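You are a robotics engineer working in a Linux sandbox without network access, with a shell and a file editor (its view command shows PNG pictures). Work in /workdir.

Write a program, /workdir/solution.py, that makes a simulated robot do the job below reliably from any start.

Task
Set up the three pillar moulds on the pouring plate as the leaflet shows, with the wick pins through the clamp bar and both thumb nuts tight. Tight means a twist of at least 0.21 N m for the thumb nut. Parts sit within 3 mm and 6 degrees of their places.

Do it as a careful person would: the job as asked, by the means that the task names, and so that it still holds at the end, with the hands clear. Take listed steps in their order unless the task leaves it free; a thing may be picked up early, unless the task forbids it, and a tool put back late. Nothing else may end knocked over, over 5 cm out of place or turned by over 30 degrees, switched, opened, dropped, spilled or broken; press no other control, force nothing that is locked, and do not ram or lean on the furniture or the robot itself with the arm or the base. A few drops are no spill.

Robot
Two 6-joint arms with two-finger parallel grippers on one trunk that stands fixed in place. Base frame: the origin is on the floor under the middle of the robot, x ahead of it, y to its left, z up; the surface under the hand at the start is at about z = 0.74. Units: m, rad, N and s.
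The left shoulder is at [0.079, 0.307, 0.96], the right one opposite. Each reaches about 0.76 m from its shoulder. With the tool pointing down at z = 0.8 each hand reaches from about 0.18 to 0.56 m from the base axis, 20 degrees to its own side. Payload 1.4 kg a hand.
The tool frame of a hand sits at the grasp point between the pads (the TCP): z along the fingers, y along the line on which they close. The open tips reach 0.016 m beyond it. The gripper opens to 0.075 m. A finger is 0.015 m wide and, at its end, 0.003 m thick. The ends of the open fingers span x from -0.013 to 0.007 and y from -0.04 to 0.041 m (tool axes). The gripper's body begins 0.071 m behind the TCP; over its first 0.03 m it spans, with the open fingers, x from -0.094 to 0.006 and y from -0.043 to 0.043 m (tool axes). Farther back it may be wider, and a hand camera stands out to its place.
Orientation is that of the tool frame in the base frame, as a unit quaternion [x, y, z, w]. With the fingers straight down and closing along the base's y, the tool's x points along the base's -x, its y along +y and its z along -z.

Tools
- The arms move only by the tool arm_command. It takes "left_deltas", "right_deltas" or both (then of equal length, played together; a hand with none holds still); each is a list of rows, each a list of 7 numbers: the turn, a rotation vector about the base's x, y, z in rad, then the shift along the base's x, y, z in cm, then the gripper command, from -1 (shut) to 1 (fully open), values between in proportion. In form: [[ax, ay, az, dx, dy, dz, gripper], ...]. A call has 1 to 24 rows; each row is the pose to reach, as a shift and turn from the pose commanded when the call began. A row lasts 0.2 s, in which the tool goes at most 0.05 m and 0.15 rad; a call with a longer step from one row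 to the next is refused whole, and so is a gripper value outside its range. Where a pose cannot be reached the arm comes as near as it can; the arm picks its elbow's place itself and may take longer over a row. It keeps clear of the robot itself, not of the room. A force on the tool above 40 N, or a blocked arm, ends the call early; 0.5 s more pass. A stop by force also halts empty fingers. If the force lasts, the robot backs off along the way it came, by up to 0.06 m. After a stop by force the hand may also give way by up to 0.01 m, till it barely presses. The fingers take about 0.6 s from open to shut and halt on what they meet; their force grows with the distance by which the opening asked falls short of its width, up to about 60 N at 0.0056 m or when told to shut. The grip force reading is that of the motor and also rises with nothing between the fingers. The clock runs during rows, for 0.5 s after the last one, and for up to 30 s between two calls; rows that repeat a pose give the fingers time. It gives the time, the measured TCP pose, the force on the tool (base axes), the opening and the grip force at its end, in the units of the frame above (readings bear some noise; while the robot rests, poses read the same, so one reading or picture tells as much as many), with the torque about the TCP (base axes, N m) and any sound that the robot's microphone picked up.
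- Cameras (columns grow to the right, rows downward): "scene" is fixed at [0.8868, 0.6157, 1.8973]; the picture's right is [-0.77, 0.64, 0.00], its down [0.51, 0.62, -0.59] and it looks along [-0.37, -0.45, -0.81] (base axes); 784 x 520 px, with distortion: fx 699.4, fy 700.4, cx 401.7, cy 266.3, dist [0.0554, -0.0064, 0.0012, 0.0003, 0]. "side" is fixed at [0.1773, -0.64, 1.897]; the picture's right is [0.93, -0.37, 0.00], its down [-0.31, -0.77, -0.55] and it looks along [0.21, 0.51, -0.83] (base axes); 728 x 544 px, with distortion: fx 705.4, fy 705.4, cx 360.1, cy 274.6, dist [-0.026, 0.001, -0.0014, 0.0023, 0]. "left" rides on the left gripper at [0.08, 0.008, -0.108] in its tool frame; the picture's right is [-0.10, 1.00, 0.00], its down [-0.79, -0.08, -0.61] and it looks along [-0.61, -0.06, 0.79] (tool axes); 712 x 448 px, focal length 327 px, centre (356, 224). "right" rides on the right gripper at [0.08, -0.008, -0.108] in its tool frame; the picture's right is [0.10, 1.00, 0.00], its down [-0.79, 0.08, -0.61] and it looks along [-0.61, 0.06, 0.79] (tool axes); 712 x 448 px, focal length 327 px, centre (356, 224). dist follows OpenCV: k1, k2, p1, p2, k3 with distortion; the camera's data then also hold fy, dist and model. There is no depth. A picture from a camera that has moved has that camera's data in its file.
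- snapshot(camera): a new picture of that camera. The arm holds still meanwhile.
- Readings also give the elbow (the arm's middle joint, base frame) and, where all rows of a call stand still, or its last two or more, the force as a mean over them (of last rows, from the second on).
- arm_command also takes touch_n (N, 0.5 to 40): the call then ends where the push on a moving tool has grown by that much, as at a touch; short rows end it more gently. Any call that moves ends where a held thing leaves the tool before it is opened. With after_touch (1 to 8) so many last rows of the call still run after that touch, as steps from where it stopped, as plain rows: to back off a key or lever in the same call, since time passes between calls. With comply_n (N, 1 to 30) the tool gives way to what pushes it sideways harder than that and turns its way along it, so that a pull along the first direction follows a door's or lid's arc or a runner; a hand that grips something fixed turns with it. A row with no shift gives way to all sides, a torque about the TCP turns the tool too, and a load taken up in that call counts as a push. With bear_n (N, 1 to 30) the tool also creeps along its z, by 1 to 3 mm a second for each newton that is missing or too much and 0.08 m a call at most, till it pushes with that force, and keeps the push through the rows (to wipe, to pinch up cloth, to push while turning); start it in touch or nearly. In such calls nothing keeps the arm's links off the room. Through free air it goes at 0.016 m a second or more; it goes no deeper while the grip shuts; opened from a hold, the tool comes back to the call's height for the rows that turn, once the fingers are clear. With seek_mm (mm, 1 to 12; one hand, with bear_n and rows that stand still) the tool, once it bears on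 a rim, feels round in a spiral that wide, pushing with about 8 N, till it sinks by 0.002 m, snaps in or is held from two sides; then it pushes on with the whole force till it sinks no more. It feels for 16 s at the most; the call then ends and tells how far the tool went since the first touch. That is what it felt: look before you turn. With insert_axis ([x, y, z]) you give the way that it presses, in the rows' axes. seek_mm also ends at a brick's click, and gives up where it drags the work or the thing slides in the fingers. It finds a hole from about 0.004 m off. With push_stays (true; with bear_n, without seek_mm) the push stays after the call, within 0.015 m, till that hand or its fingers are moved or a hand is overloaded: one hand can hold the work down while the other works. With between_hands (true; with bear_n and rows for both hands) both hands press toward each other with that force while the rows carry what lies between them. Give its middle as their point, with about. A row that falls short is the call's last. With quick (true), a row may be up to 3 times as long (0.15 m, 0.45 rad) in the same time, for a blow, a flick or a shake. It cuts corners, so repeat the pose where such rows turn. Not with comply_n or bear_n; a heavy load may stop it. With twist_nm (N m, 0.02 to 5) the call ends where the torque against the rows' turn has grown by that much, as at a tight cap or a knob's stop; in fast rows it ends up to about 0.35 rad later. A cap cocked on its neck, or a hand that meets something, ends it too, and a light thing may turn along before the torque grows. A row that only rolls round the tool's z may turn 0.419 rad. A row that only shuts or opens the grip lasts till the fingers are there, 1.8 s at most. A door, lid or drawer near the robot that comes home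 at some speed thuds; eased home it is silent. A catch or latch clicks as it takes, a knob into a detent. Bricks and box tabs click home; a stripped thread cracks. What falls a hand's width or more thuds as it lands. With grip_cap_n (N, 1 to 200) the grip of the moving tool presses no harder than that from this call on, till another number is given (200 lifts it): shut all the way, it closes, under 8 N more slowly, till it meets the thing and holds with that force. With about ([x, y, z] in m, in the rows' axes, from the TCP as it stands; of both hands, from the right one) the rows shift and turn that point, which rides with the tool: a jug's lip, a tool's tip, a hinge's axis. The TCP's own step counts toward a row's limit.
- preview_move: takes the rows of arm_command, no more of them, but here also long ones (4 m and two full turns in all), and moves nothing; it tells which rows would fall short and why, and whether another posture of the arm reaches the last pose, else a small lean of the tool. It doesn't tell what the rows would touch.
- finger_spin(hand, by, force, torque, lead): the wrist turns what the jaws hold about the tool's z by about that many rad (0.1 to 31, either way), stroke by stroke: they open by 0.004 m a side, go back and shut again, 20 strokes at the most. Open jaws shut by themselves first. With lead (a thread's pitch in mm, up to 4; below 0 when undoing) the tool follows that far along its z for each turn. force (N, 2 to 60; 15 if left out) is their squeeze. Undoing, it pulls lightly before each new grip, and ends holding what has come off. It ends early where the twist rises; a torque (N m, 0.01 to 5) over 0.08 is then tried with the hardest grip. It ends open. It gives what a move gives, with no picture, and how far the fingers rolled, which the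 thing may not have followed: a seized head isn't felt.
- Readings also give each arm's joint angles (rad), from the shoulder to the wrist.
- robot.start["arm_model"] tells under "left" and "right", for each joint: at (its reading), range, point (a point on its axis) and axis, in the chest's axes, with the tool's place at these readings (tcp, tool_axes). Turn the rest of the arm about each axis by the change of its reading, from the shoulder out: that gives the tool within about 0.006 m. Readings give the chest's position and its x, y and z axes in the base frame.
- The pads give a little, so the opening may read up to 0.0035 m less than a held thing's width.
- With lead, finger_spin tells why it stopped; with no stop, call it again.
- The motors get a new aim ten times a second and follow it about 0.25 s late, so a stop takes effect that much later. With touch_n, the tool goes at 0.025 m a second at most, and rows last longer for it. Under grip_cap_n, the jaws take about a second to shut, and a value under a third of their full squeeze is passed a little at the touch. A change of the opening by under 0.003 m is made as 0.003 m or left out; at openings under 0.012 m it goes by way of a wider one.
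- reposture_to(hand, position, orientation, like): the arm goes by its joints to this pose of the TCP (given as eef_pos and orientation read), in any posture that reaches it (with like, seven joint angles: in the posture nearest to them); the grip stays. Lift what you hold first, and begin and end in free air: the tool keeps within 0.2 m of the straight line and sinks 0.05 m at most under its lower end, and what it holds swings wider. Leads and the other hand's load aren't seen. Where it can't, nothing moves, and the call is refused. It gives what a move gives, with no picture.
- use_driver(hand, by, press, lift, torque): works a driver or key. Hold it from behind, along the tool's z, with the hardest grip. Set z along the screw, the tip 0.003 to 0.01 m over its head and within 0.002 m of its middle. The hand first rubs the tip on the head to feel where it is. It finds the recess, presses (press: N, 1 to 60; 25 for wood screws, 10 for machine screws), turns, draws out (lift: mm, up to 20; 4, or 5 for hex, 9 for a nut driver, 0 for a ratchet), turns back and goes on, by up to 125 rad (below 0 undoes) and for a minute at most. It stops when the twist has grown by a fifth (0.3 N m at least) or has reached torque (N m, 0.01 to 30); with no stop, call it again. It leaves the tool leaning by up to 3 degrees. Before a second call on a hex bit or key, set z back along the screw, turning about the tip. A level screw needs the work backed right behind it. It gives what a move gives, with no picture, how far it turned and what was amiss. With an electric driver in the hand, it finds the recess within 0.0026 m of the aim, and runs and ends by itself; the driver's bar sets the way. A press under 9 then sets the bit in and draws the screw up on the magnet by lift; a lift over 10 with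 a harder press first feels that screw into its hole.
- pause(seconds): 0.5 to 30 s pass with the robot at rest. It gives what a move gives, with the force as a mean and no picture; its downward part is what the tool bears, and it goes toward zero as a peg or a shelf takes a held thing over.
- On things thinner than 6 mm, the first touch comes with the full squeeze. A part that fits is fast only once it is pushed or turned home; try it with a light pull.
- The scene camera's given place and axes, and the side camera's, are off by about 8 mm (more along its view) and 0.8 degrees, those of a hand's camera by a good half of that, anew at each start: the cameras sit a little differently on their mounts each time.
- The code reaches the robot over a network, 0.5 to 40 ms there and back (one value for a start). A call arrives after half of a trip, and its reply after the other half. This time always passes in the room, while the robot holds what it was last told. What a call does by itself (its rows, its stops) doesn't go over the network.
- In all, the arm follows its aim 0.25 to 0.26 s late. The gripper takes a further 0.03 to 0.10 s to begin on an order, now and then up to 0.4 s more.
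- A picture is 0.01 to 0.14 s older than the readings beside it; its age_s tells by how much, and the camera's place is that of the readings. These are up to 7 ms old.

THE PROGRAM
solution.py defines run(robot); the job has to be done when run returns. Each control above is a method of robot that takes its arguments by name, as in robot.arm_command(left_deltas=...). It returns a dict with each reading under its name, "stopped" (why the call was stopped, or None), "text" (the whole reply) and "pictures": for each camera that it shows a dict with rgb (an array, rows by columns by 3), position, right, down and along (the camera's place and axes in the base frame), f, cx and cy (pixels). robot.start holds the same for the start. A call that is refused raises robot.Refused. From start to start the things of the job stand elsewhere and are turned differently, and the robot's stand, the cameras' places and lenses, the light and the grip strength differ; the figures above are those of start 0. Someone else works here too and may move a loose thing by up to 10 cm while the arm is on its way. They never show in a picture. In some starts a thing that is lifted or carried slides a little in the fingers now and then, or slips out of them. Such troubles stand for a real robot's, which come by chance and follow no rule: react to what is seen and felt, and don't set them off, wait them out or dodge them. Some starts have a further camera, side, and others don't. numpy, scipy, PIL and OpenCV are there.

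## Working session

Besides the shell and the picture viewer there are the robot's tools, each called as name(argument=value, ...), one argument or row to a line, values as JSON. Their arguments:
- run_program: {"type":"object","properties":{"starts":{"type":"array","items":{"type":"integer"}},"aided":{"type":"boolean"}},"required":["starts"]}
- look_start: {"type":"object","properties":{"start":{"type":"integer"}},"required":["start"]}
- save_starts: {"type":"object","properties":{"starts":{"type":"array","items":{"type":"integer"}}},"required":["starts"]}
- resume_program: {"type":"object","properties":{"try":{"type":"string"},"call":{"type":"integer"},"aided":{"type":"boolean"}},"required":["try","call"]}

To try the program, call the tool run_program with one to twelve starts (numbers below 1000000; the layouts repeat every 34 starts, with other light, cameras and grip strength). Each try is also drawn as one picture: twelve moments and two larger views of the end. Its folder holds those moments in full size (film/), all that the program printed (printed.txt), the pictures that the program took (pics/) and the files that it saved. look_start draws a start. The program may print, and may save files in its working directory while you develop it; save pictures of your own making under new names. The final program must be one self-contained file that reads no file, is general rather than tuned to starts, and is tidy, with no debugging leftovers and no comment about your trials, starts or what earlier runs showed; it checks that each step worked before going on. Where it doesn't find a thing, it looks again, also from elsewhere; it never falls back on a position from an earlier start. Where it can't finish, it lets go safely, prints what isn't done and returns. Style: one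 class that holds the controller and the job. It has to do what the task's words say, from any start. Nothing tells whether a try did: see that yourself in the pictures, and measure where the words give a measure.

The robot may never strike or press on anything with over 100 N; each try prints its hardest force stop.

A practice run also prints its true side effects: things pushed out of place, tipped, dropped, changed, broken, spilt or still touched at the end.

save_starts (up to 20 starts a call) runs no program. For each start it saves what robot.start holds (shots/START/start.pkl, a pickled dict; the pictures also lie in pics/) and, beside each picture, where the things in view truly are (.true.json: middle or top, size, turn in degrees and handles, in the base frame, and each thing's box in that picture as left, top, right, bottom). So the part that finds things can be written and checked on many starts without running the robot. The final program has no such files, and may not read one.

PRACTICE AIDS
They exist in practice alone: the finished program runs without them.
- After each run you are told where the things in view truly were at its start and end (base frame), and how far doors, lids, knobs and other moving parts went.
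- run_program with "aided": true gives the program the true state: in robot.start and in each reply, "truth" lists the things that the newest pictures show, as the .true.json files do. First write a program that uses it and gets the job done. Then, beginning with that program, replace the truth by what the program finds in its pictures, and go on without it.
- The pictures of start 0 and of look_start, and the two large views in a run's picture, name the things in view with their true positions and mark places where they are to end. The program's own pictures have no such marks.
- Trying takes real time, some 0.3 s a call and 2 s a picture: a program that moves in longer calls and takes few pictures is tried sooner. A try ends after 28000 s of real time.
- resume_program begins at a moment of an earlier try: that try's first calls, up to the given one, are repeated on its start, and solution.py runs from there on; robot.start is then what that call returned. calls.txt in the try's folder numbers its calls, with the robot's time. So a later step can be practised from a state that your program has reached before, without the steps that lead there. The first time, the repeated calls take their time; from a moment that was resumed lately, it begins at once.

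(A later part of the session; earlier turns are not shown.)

```bash
cd /workdir; cat dev/x16.py; cat dev/fc.py; for s in 50 57 48; do echo == $s; grep -n -B12 -A3 "TROUBLE" runs/049_start$s/log.txt | cut -c1-170 | head -60; done
```

```text
class Abort(Exception):
    pass


class Drop(Dev):
    """Drops chosen parts on the way to their seats."""
    quota, stop_at_bad, low = {}, True, .3

    def insert(self, arm, seat, way):
        kind = arm.load.name.split()[-1]
        self.armed = self.left.get(kind, 0) > 0 and self.each.get((self.stage, kind), 0) < self.per_step
        return super().insert(arm, seat, way)

    def travel(self, arm, goal):
        if not (arm.load is not None and getattr(self, 'armed', 0)):
            return super().travel(arm, goal)
        self.armed, thing = False, arm.load
        kind = thing.name.split()[-1]
        self.left[kind] -= 1
        self.each[self.stage, kind] = self.each.get((self.stage, kind), 0) + 1
        if arm.adrift:
            self.anchor(arm)
        path = self.route(arm, goal)
        f = self.rng.uniform(self.low, 1)
        k = max(1, int(f * len(path)))
        at = put(inv(self.where(self.plate)), (self.true_pose(arm, path[k - 1]) @ thing.T)[None, :3, 3])[0]
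        if k > 5:
            self.drive(arm, path[:k - 4])
            path, k = path[k - 4:], 4
        robot, wide = self.robot, 2 * min(OPEN, arm.held + 9) / OPEN - 1

        class Opener:
            Refused = robot.Refused
            def arm_command(_, **a):
                for row in a[arm.hand + '_deltas'][k:]:
                    row[6] = wide
                return robot.arm_command(**a)
        self.robot = Opener()
        try:
            self.drive(arm, np.vstack([path[:k + 2], path[:k + 2][-1:]]))
        finally:
            self.robot = robot
        self.calls += 1
        self.note(robot.snapshot(camera='scene'))
        known = [put(self.where(t), t.shape.middle)[0] for t in self.things if t is not thing and t.name == thing.name]
        c = [x for x in self.now if NM(x['name']) == thing.name and all(np.linalg.norm(1000 * np.array(x['centre']) - p) > 22 for p in known)]
        pl = [p for p in self.now if NM(p['name']) == 'plate']
        P = pose([*(1000 * np.array(pl[0]['centre'][:2])), BOARD], yaw=heading(self.where(self.plate))) if pl else self.where(self.plate)
        rel = put(inv(P), 1000 * np.array([c[0]['centre']]))[0] if c else None
        bad = not c or c[0].get('tilt', 0) > 3 or abs(rel[2] - thing.shape.middle[2]) > 2
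        line = f"DROP {self.calls} {thing.name} f={f:.2f} at {at.round()} -> {rel.round() if c else None} tilt {c and c[0].get('tilt')} {'BAD' if bad else ''}"
        print(line)
        say(line)
        try:
            self.jaws(arm, 0)
        finally:
            if bad and self.stop_at_bad:
                self.lost = []
                self.withdraw()
                point = put(self.where(self.plate), (rel if c else at)[None] * [1, 1, 0])[0]
                for turns in ((0,), (-1,), (1,)):
                    self.peer(point, turns)
                raise Abort


def drops(robot, quota, per_step=2, last=99, stop_at_bad=True, low=.3):
    m = Drop.start(robot)
    m.left, m.each, m.per_step, m.stop_at_bad, m.low = dict(quota), {}, per_step, stop_at_bad, low
    m.rng = np.random.default_rng(int(abs(m.reply['left_eef_pos'][0]) * 1e5))
    try:
        m.go(last)
    except Abort:
        pass


def layout_of(robot):
    import json
    return int(np.linalg.norm(np.array(json.load(open('/workdir/dev/eef.json'))) - robot.start['left_eef_pos'], axis=1).argmin())


def run(robot):
    k = layout_of(robot)
    quota, last = [({'seal': 2, 'pin': 3}, 7), ({'pin': 2, 'tube': 2}, 10), ({'tube': 4}, 10)][k % 3]
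    say(k, quota)
    drops(robot, quota, 1, last, False, .6)
"""Feasibility of standing up lying parts in the fake world."""
import sys; sys.path.insert(0,'/workdir/dev')
from fake import *
rng=np.random.default_rng(int(sys.argv[1]))
def stage(k,upto):
    m=world(k); 
    for what,_ in m.steps():
        pass
    m.done|={'parts found'}
    m.advance()
    for what,step in m.steps():
        if upto in what: break
        name,x,_=step.args; way=SEATS[name.split()[-1]]
        t=m.loose(name)[0]; m.reset(t,pose([x,0,way.height]),m.plate,spread(.2,.05,.05,.5)); t.placed=what; m.done.add(what)
    return m
if __name__=='__main__':
  for trial in range(int(sys.argv[2])):
    k=int(rng.integers(34)); kind=['tube','pin'][trial%2]
    m=stage(k,kind); step=m.steps()[int(rng.integers(3))][1]; name=step.args[0]; t=m.loose(name)[0]; m.loose=lambda n:[t]
    while True:
        p=put(m.site,np.array([[rng.uniform(-60,300)*(1 if kind=='tube' else -1),rng.uniform(-130,-20),0]]))[0]; p[2]=BOARD
        yaw=rng.uniform(0,2*np.pi)
        W=shifted(lying(t.shape,yaw,t.shape.leans[0],np.pi/2 if t.shape.sides!=6 else 0),p)
        if t.shape.sides==6: W=min((shifted(lying(t.shape,yaw,t.shape.leans[0],r),p) for r in (0,np.pi/2)),key=lambda W:put(W,t.shape.middle)[0,2])
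        if m.vacant(put(W,t.shape.cloud),3,t).all(): break
    m.reset(t,W,None,m.resting(1,1)); t0=time.time(); m.log=[]
    tr=m.attempt(step)
    say(k,name,put(inv(m.site),p[None])[0,:2].round(),p[:2].round(),'yaw',round(yaw/DEG),'cpu',round(time.time()-t0),'OK' if not tr else 'FAIL',' '.join(m.log[:3]),flush=True)
== 50
31-   cmp round seal [393.9 509.4 761.4] [7.9 3.4 0.4] -87.9 -89.0 tilt 0 rel [-231.6 -156.7   10. ]
32-   cmp hexagon seal [493.8 513.5 761.4] [7.8 4.5 0.4] -88.0 -89.0 tilt 0 rel [-230.5  -56.7   10. ]
33-   cmp wick pin [490.5 603.4 805. ] [ 6.5  4.4 -0. ] -86.8 -89.0 tilt 0 rel [-320.5  -55.    54. ]
34-   cmp wick pin [390.6 599.7 805. ] [ 6.6  3.7 -0. ] -86.8 -89.0 tilt 0 rel [-321.6 -155.    54. ]
35-   cmp wick pin [590.7 607.1 805. ] [ 6.7  5.1 -0. ] -89.8 -89.0 tilt 0 rel [-319.4   45.1   54. ]
36-   cmp square seal [593.9 517.2 761.4] [7.9 5.2 0.4] -87.9 -89.0 tilt 0 rel [-229.4   43.4   10. ]
37-   cmp square tube [511.2  54.1 793.5] [13.2  5.1  0.5] 2.1 -89.0 tilt 0 rel [229.6 -63.4  42. ]
38-   cmp round tube [611.6  57.3 793.5] [13.6  5.3  0.5] -87.1 -89.0 tilt 0 rel [230.7  36.6  42. ]
39-   cmp thumb nut [620.1 -32.2 758.5] [15.1  5.8  0.5] -86.8 -89.0 tilt 0 rel [320.9  40.    7. ]
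40-   cmp collar [479.6 -37.1 755.5] [14.6  4.9  0.5] -86.8 -89.0 tilt 0 rel [ 319.2 -100.1    4. ]
41-   cmp thumb nut [549.4 -34.4 758.5] [14.4  5.6  0.5] -86.8 -89.0 tilt 0 rel [320.  -30.1   7. ]
42-   cmp collar [414.7 -40.  755.5] [13.7  3.   0.5] -86.8 -89.0 tilt 0 rel [ 317.6 -164.1    4. ]
43: TROUBLE 33 114.0 RuntimeError('the clamp bar cannot be put down')
44-STEP 1 plate within reach
45- grasp clamp bar 0.9 left 0
46-  look 35 left t=128.1 [ 0.7 -0.1 -0.3] [0.2 0.2 0.1] ppl1.08 cba0.43 0.3  slid [0. 0. 0.] [0. 0. 0.]
--
50-   cmp round seal [393.7 509.4 761.4] [7.7 3.4 0.4] -87.9 -89.0 tilt 0 rel [-231.5 -156.8   10. ]
51-   cmp hexagon seal [493.6 513.5 761.4] [7.6 4.5 0.4] -88.0 -89.0 tilt 0 rel [-230.5  -56.7   10. ]
52-   cmp wick pin [490.3 603.5 805. ] [ 6.3  4.5 -0. ] -86.8 -89.0 tilt 0 rel [-320.5  -55.1   54. ]
53-   cmp wick pin [390.4 599.7 805. ] [ 6.4  3.7 -0. ] -86.8 -89.0 tilt 0 rel [-321.5 -155.1   54. ]
54-   cmp wick pin [590.5 607.1 805. ] [ 6.5  5.1 -0. ] -89.9 -89.0 tilt 0 rel [-319.4   45.    54. ]
55-   cmp square seal [593.7 517.2 761.4] [7.7 5.2 0.4] -87.9 -89.0 tilt 0 rel [-229.4   43.3   10. ]
56-   cmp square tube [511.   54.1 793.5] [13.   5.1  0.5] 2.1 -89.0 tilt 0 rel [229.6 -63.4  42. ]
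57-   cmp round tube [611.4  57.4 793.5] [13.4  5.4  0.5] -87.2 -89.0 tilt 0 rel [230.7  36.7  42. ]
58-   cmp thumb nut [619.9 -32.2 758.5] [14.9  5.8  0.5] -86.8 -89.0 tilt 0 rel [320.9  40.    7. ]
59-   cmp collar [479.5 -37.  755.5] [14.5  5.   0.5] -86.8 -89.0 tilt 0 rel [ 319.2 -100.     4. ]
60-   cmp thumb nut [549.2 -34.4 758.5] [14.2  5.6  0.5] -86.8 -89.0 tilt 0 rel [320. -30.   7.]
61-   cmp collar [414.5 -39.9 755.5] [13.5  3.1  0.5] -86.8 -89.0 tilt 0 rel [ 317.6 -164.     4. ]
62: TROUBLE 35 128.1 RuntimeError('the clamp bar is not where it was')
63-  look 37 left t=133.8 [ 0.7 -0.4 -0.5] [-0.   0.1 -0.1] ppl1.13 hse1.02 0.2  slid [0. 0. 0.] [0. 0. 0.]
64-  finds [('clamp bar', 0.74, [442.0, 316.0]), ('clamp bar', 0.74, [442.0, 316.0]), ('clamp bar', 0.74, [442.0, 316.0]), ('clamp bar', 0.74, [442.0, 316.0])] 69
65-  fallen [] 69
--
82-   cmp hexagon seal [492.3 513.1 761.4] [6.3 4.1 0.4] -87.9 -89.0 tilt 0 rel [-230.2  -19.7   10. ]
83-   cmp wick pin [488.9 603.  805. ] [ 4.9  4.  -0. ] -86.8 -89.0 tilt 0 rel [-320.2  -17.3   54. ]
84-   cmp wick pin [389.1 599.3 805. ] [ 5.1  3.3 -0. ] -86.8 -89.0 tilt 0 rel [-322.2 -117.3   54. ]
85-   cmp wick pin [589.1 606.8 805. ] [ 5.1  4.8 -0. ] -90.4 -89.0 tilt 0 rel [-318.3   82.8   54. ]
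86-   cmp square seal [592.4 516.9 761.4] [6.4 4.9 0.4] -87.9 -89.0 tilt 0 rel [-228.3   80.3   10. ]
87-   cmp square tube [509.9  53.6 793.5] [11.9  4.6  0.5] 2.2 -89.0 tilt 0 rel [229.8 -30.3  42. ]
88-   cmp round tube [609.9  57.1 793.5] [11.9  5.1  0.5] -92.3 -89.0 tilt 0 rel [231.7  69.7  42. ]
89-   cmp thumb nut [618.7 -32.5 758.5] [13.7  5.5  0.5] -86.8 -89.0 tilt 0 rel [321.9  72.3   7. ]
90-   cmp collar [478.4 -37.5 755.5] [13.4  4.5  0.5] -86.8 -89.0 tilt 0 rel [319.1 -67.8   4. ]
91-   cmp thumb nut [548.2 -34.8 758.5] [13.2  5.2  0.5] -86.8 -89.0 tilt 0 rel [320.5   2.2   7. ]
92-   cmp collar [413.5 -40.4 755.5] [13.5  2.6  0.5] -86.8 -89.0 tilt 0 rel [ 316.9 -132.7    4. ]
93-   cmp clamp bar [382.3 277.5 757.4] [10.3  2.5  0.4] -87.5 -88.0 tilt 0 rel [  -2.1 -145.1    6. ]
94: TROUBLE 63 187.9 RuntimeError('the plate stands too far off')
95-STEP 1 plate within reach
96- grasp plate 2.1 left 0
97-  look 65 left t=200.4 [-0.6 -0.1 -0.1] [-0.1 -0.  -0.2] ppl1.08 sse1.05 rtu1.04 0.3 
--
117-   cmp thumb nut [547.9 -34.7 758.5] [12.9  5.3  0.5] -86.8 -89.0 tilt 0 rel [321.8  19.6   7. ]
118-   cmp collar [413.2 -40.3 755.5] [13.2  2.7  0.5] -86.8 -89.0 tilt 0 rel [ 316.6 -115.4    4. ]
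119-   cmp clamp bar [381.8 277.8 757.4] [9.8 2.8 0.4] -87.5 -88.0 tilt 0 rel [  -2.5 -124.1    6. ]
120-   cmp plate [504.7 284.5 822.3] [8.7 4.5 0.3] -86.5 -87.0 tilt 0 rel [-0. -0. 71.]
121-CHECKPOINT stage 2 call 82 t=234.8 cpu=111 clock=09:39:29
122-STEP 2 round seal at the round pocket
123- grasp round seal 0.3 left 0
124-  look 84 left t=241.5 [-0.6 -0.8  0.5] [ 0.1 -0.2 -0.1] rse0.98 hse0.96 wpi1.09 wpi1.09 wpi1.08 sse0.97 cba0.67 ppl1.07 0.3 
125-  look 86 left t=243.3 [0.9 0.5 0.3] [-0.  -0.  -0.1] rse0.99 hse0.99 wpi0.97 wpi1.06 cba1.04 ppl1.05 0.2 
== 57
41-   cmp square tube [492.3  72.6 793.4] [-5.7  5.6  0.4] -91.4 -92.0 tilt 0 rel [229.7 -26.2  42. ]
42-   cmp wick pin [605.4 620.3 805. ] [-7.6  7.3 -0. ] -99.6 -92.0 tilt 0 rel [-319.    74.9   54. ]
43-   cmp square seal [602.8 529.8 761.4] [-8.2  5.8  0.4] -91.5 -92.0 tilt 0 rel [-230.    75.2   10. ]
44-   cmp hexagon seal [502.9 532.7 761.4] [-8.1  6.7  0.4] -91.4 -92.0 tilt 0 rel [-229.4  -24.8   10. ]
45-   cmp wick pin [405.3 625.1 805. ] [-8.7  6.1  0. ] -92.5 -92.0 tilt 0 rel [-320.  -124.1   54. ]
46-   cmp wick pin [505.4 622.8 805. ] [-8.6  6.8 -0. ] -93.7 -92.0 tilt 0 rel [-319.5  -24.1   54. ]
47-   cmp round tube [592.6  69.9 793.5] [-5.4  5.9  0.5] -91.5 -92.0 tilt 0 rel [230.2  73.9  42. ]
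48-   cmp thumb nut [595.5 -20.1 758.5] [-4.5  5.9  0.5] -93.6 -92.0 tilt 0 rel [320.1  78.1   7. ]
49-   cmp hexagon tube [392.   74.8 793.5] [-6.   5.8  0.5] -91.2 -92.0 tilt 0 rel [ 230.3 -126.2   42. ]
50-   cmp collar [455.  -16.9 755.5] [-5.   5.1  0.5] -93.5 -92.0 tilt 0 rel [319.7 -61.9   4. ]
51-   cmp thumb nut [525.4 -18.7 758.5] [-4.6  5.3  0.5] -93.5 -92.0 tilt 0 rel [319.9   8.1   7. ]
52-   cmp collar [389.8 -15.5 755.5] [-5.2  5.5  0.5] -93.5 -92.0 tilt 0 rel [ 320.3 -126.9    4. ]
53: TROUBLE 61 158.8 RuntimeError('the plate stands too far off')
54-STEP 1 plate within reach
55- grasp plate 1.7 left 0
56-  look 63 left t=169.6 [-0.2  0.6  0.5] [-0.1  0.1  0. ] ppl0.93 rtu1.04 0.3 
== 48
31-   cmp square seal [615.5 272.2 761.4] [8.5 2.2 0.4] -91.2 -91.0 tilt 0 rel [-229.8   39.6   10. ]
32-   cmp round seal [415.2 276.1 761.4] [8.2 2.1 0.4] -87.8 -91.0 tilt 0 rel [-230.  -160.4   10. ]
33-   cmp hexagon seal [515.3 274.5 761.4] [8.3 2.5 0.4] -31.2 -91.0 tilt 0 rel [-229.9  -60.4   10. ]
34-   cmp wick pin [416.9 366.2 805. ] [ 7.9  2.2 -0. ] -88.9 -91.0 tilt 0 rel [-320.  -160.1   54. ]
35-   cmp wick pin [617.  362.4 805. ] [ 8.   2.4 -0. ] -88.9 -91.0 tilt 0 rel [-319.8   39.9   54. ]
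36-   cmp wick pin [517.  364.4 805. ] [ 8.   2.4 -0. ] -88.9 -91.0 tilt 0 rel [-319.9  -60.1   54. ]
37-   cmp round tube [ 607.3 -187.8  793.5] [9.3 2.2 0.5] -83.3 -91.0 tilt 0 rel [230.3  39.4  42. ]
38-   cmp collar [ 470.4 -275.4  755.5] [8.4 1.6 0.5] -88.9 -91.0 tilt 0 rel [319.9 -94.9   4. ]
39-   cmp square tube [ 506.9 -185.9  793.5] [8.9 2.1 0.5] -0.9 -91.0 tilt 0 rel [230.2 -60.6  42. ]
40-   cmp thumb nut [ 610.7 -278.1  758.5] [8.7 1.9 0.5] -88.9 -91.0 tilt 0 rel [320.2  45.1   7. ]
41-   cmp thumb nut [ 540.7 -276.8  758.5] [8.7 1.2 0.5] -88.9 -91.0 tilt 0 rel [319.5 -24.9   7. ]
42-   cmp collar [ 405.4 -274.1  755.5] [8.4 1.9 0.5] -88.9 -91.0 tilt 0 rel [ 320.1 -159.9    4. ]
43: TROUBLE 33 104.2 RuntimeError('the left arm was stopped')
44-  ANCHOR 35
45-  look 37 left t=109.9 [ 0.8 -0.4 -0.2] [-0.   0.1 -0.1] ppl1.09 cba1.19 htu1.06 sse1.09 0.6 
46-STEP 1 plate within reach
```

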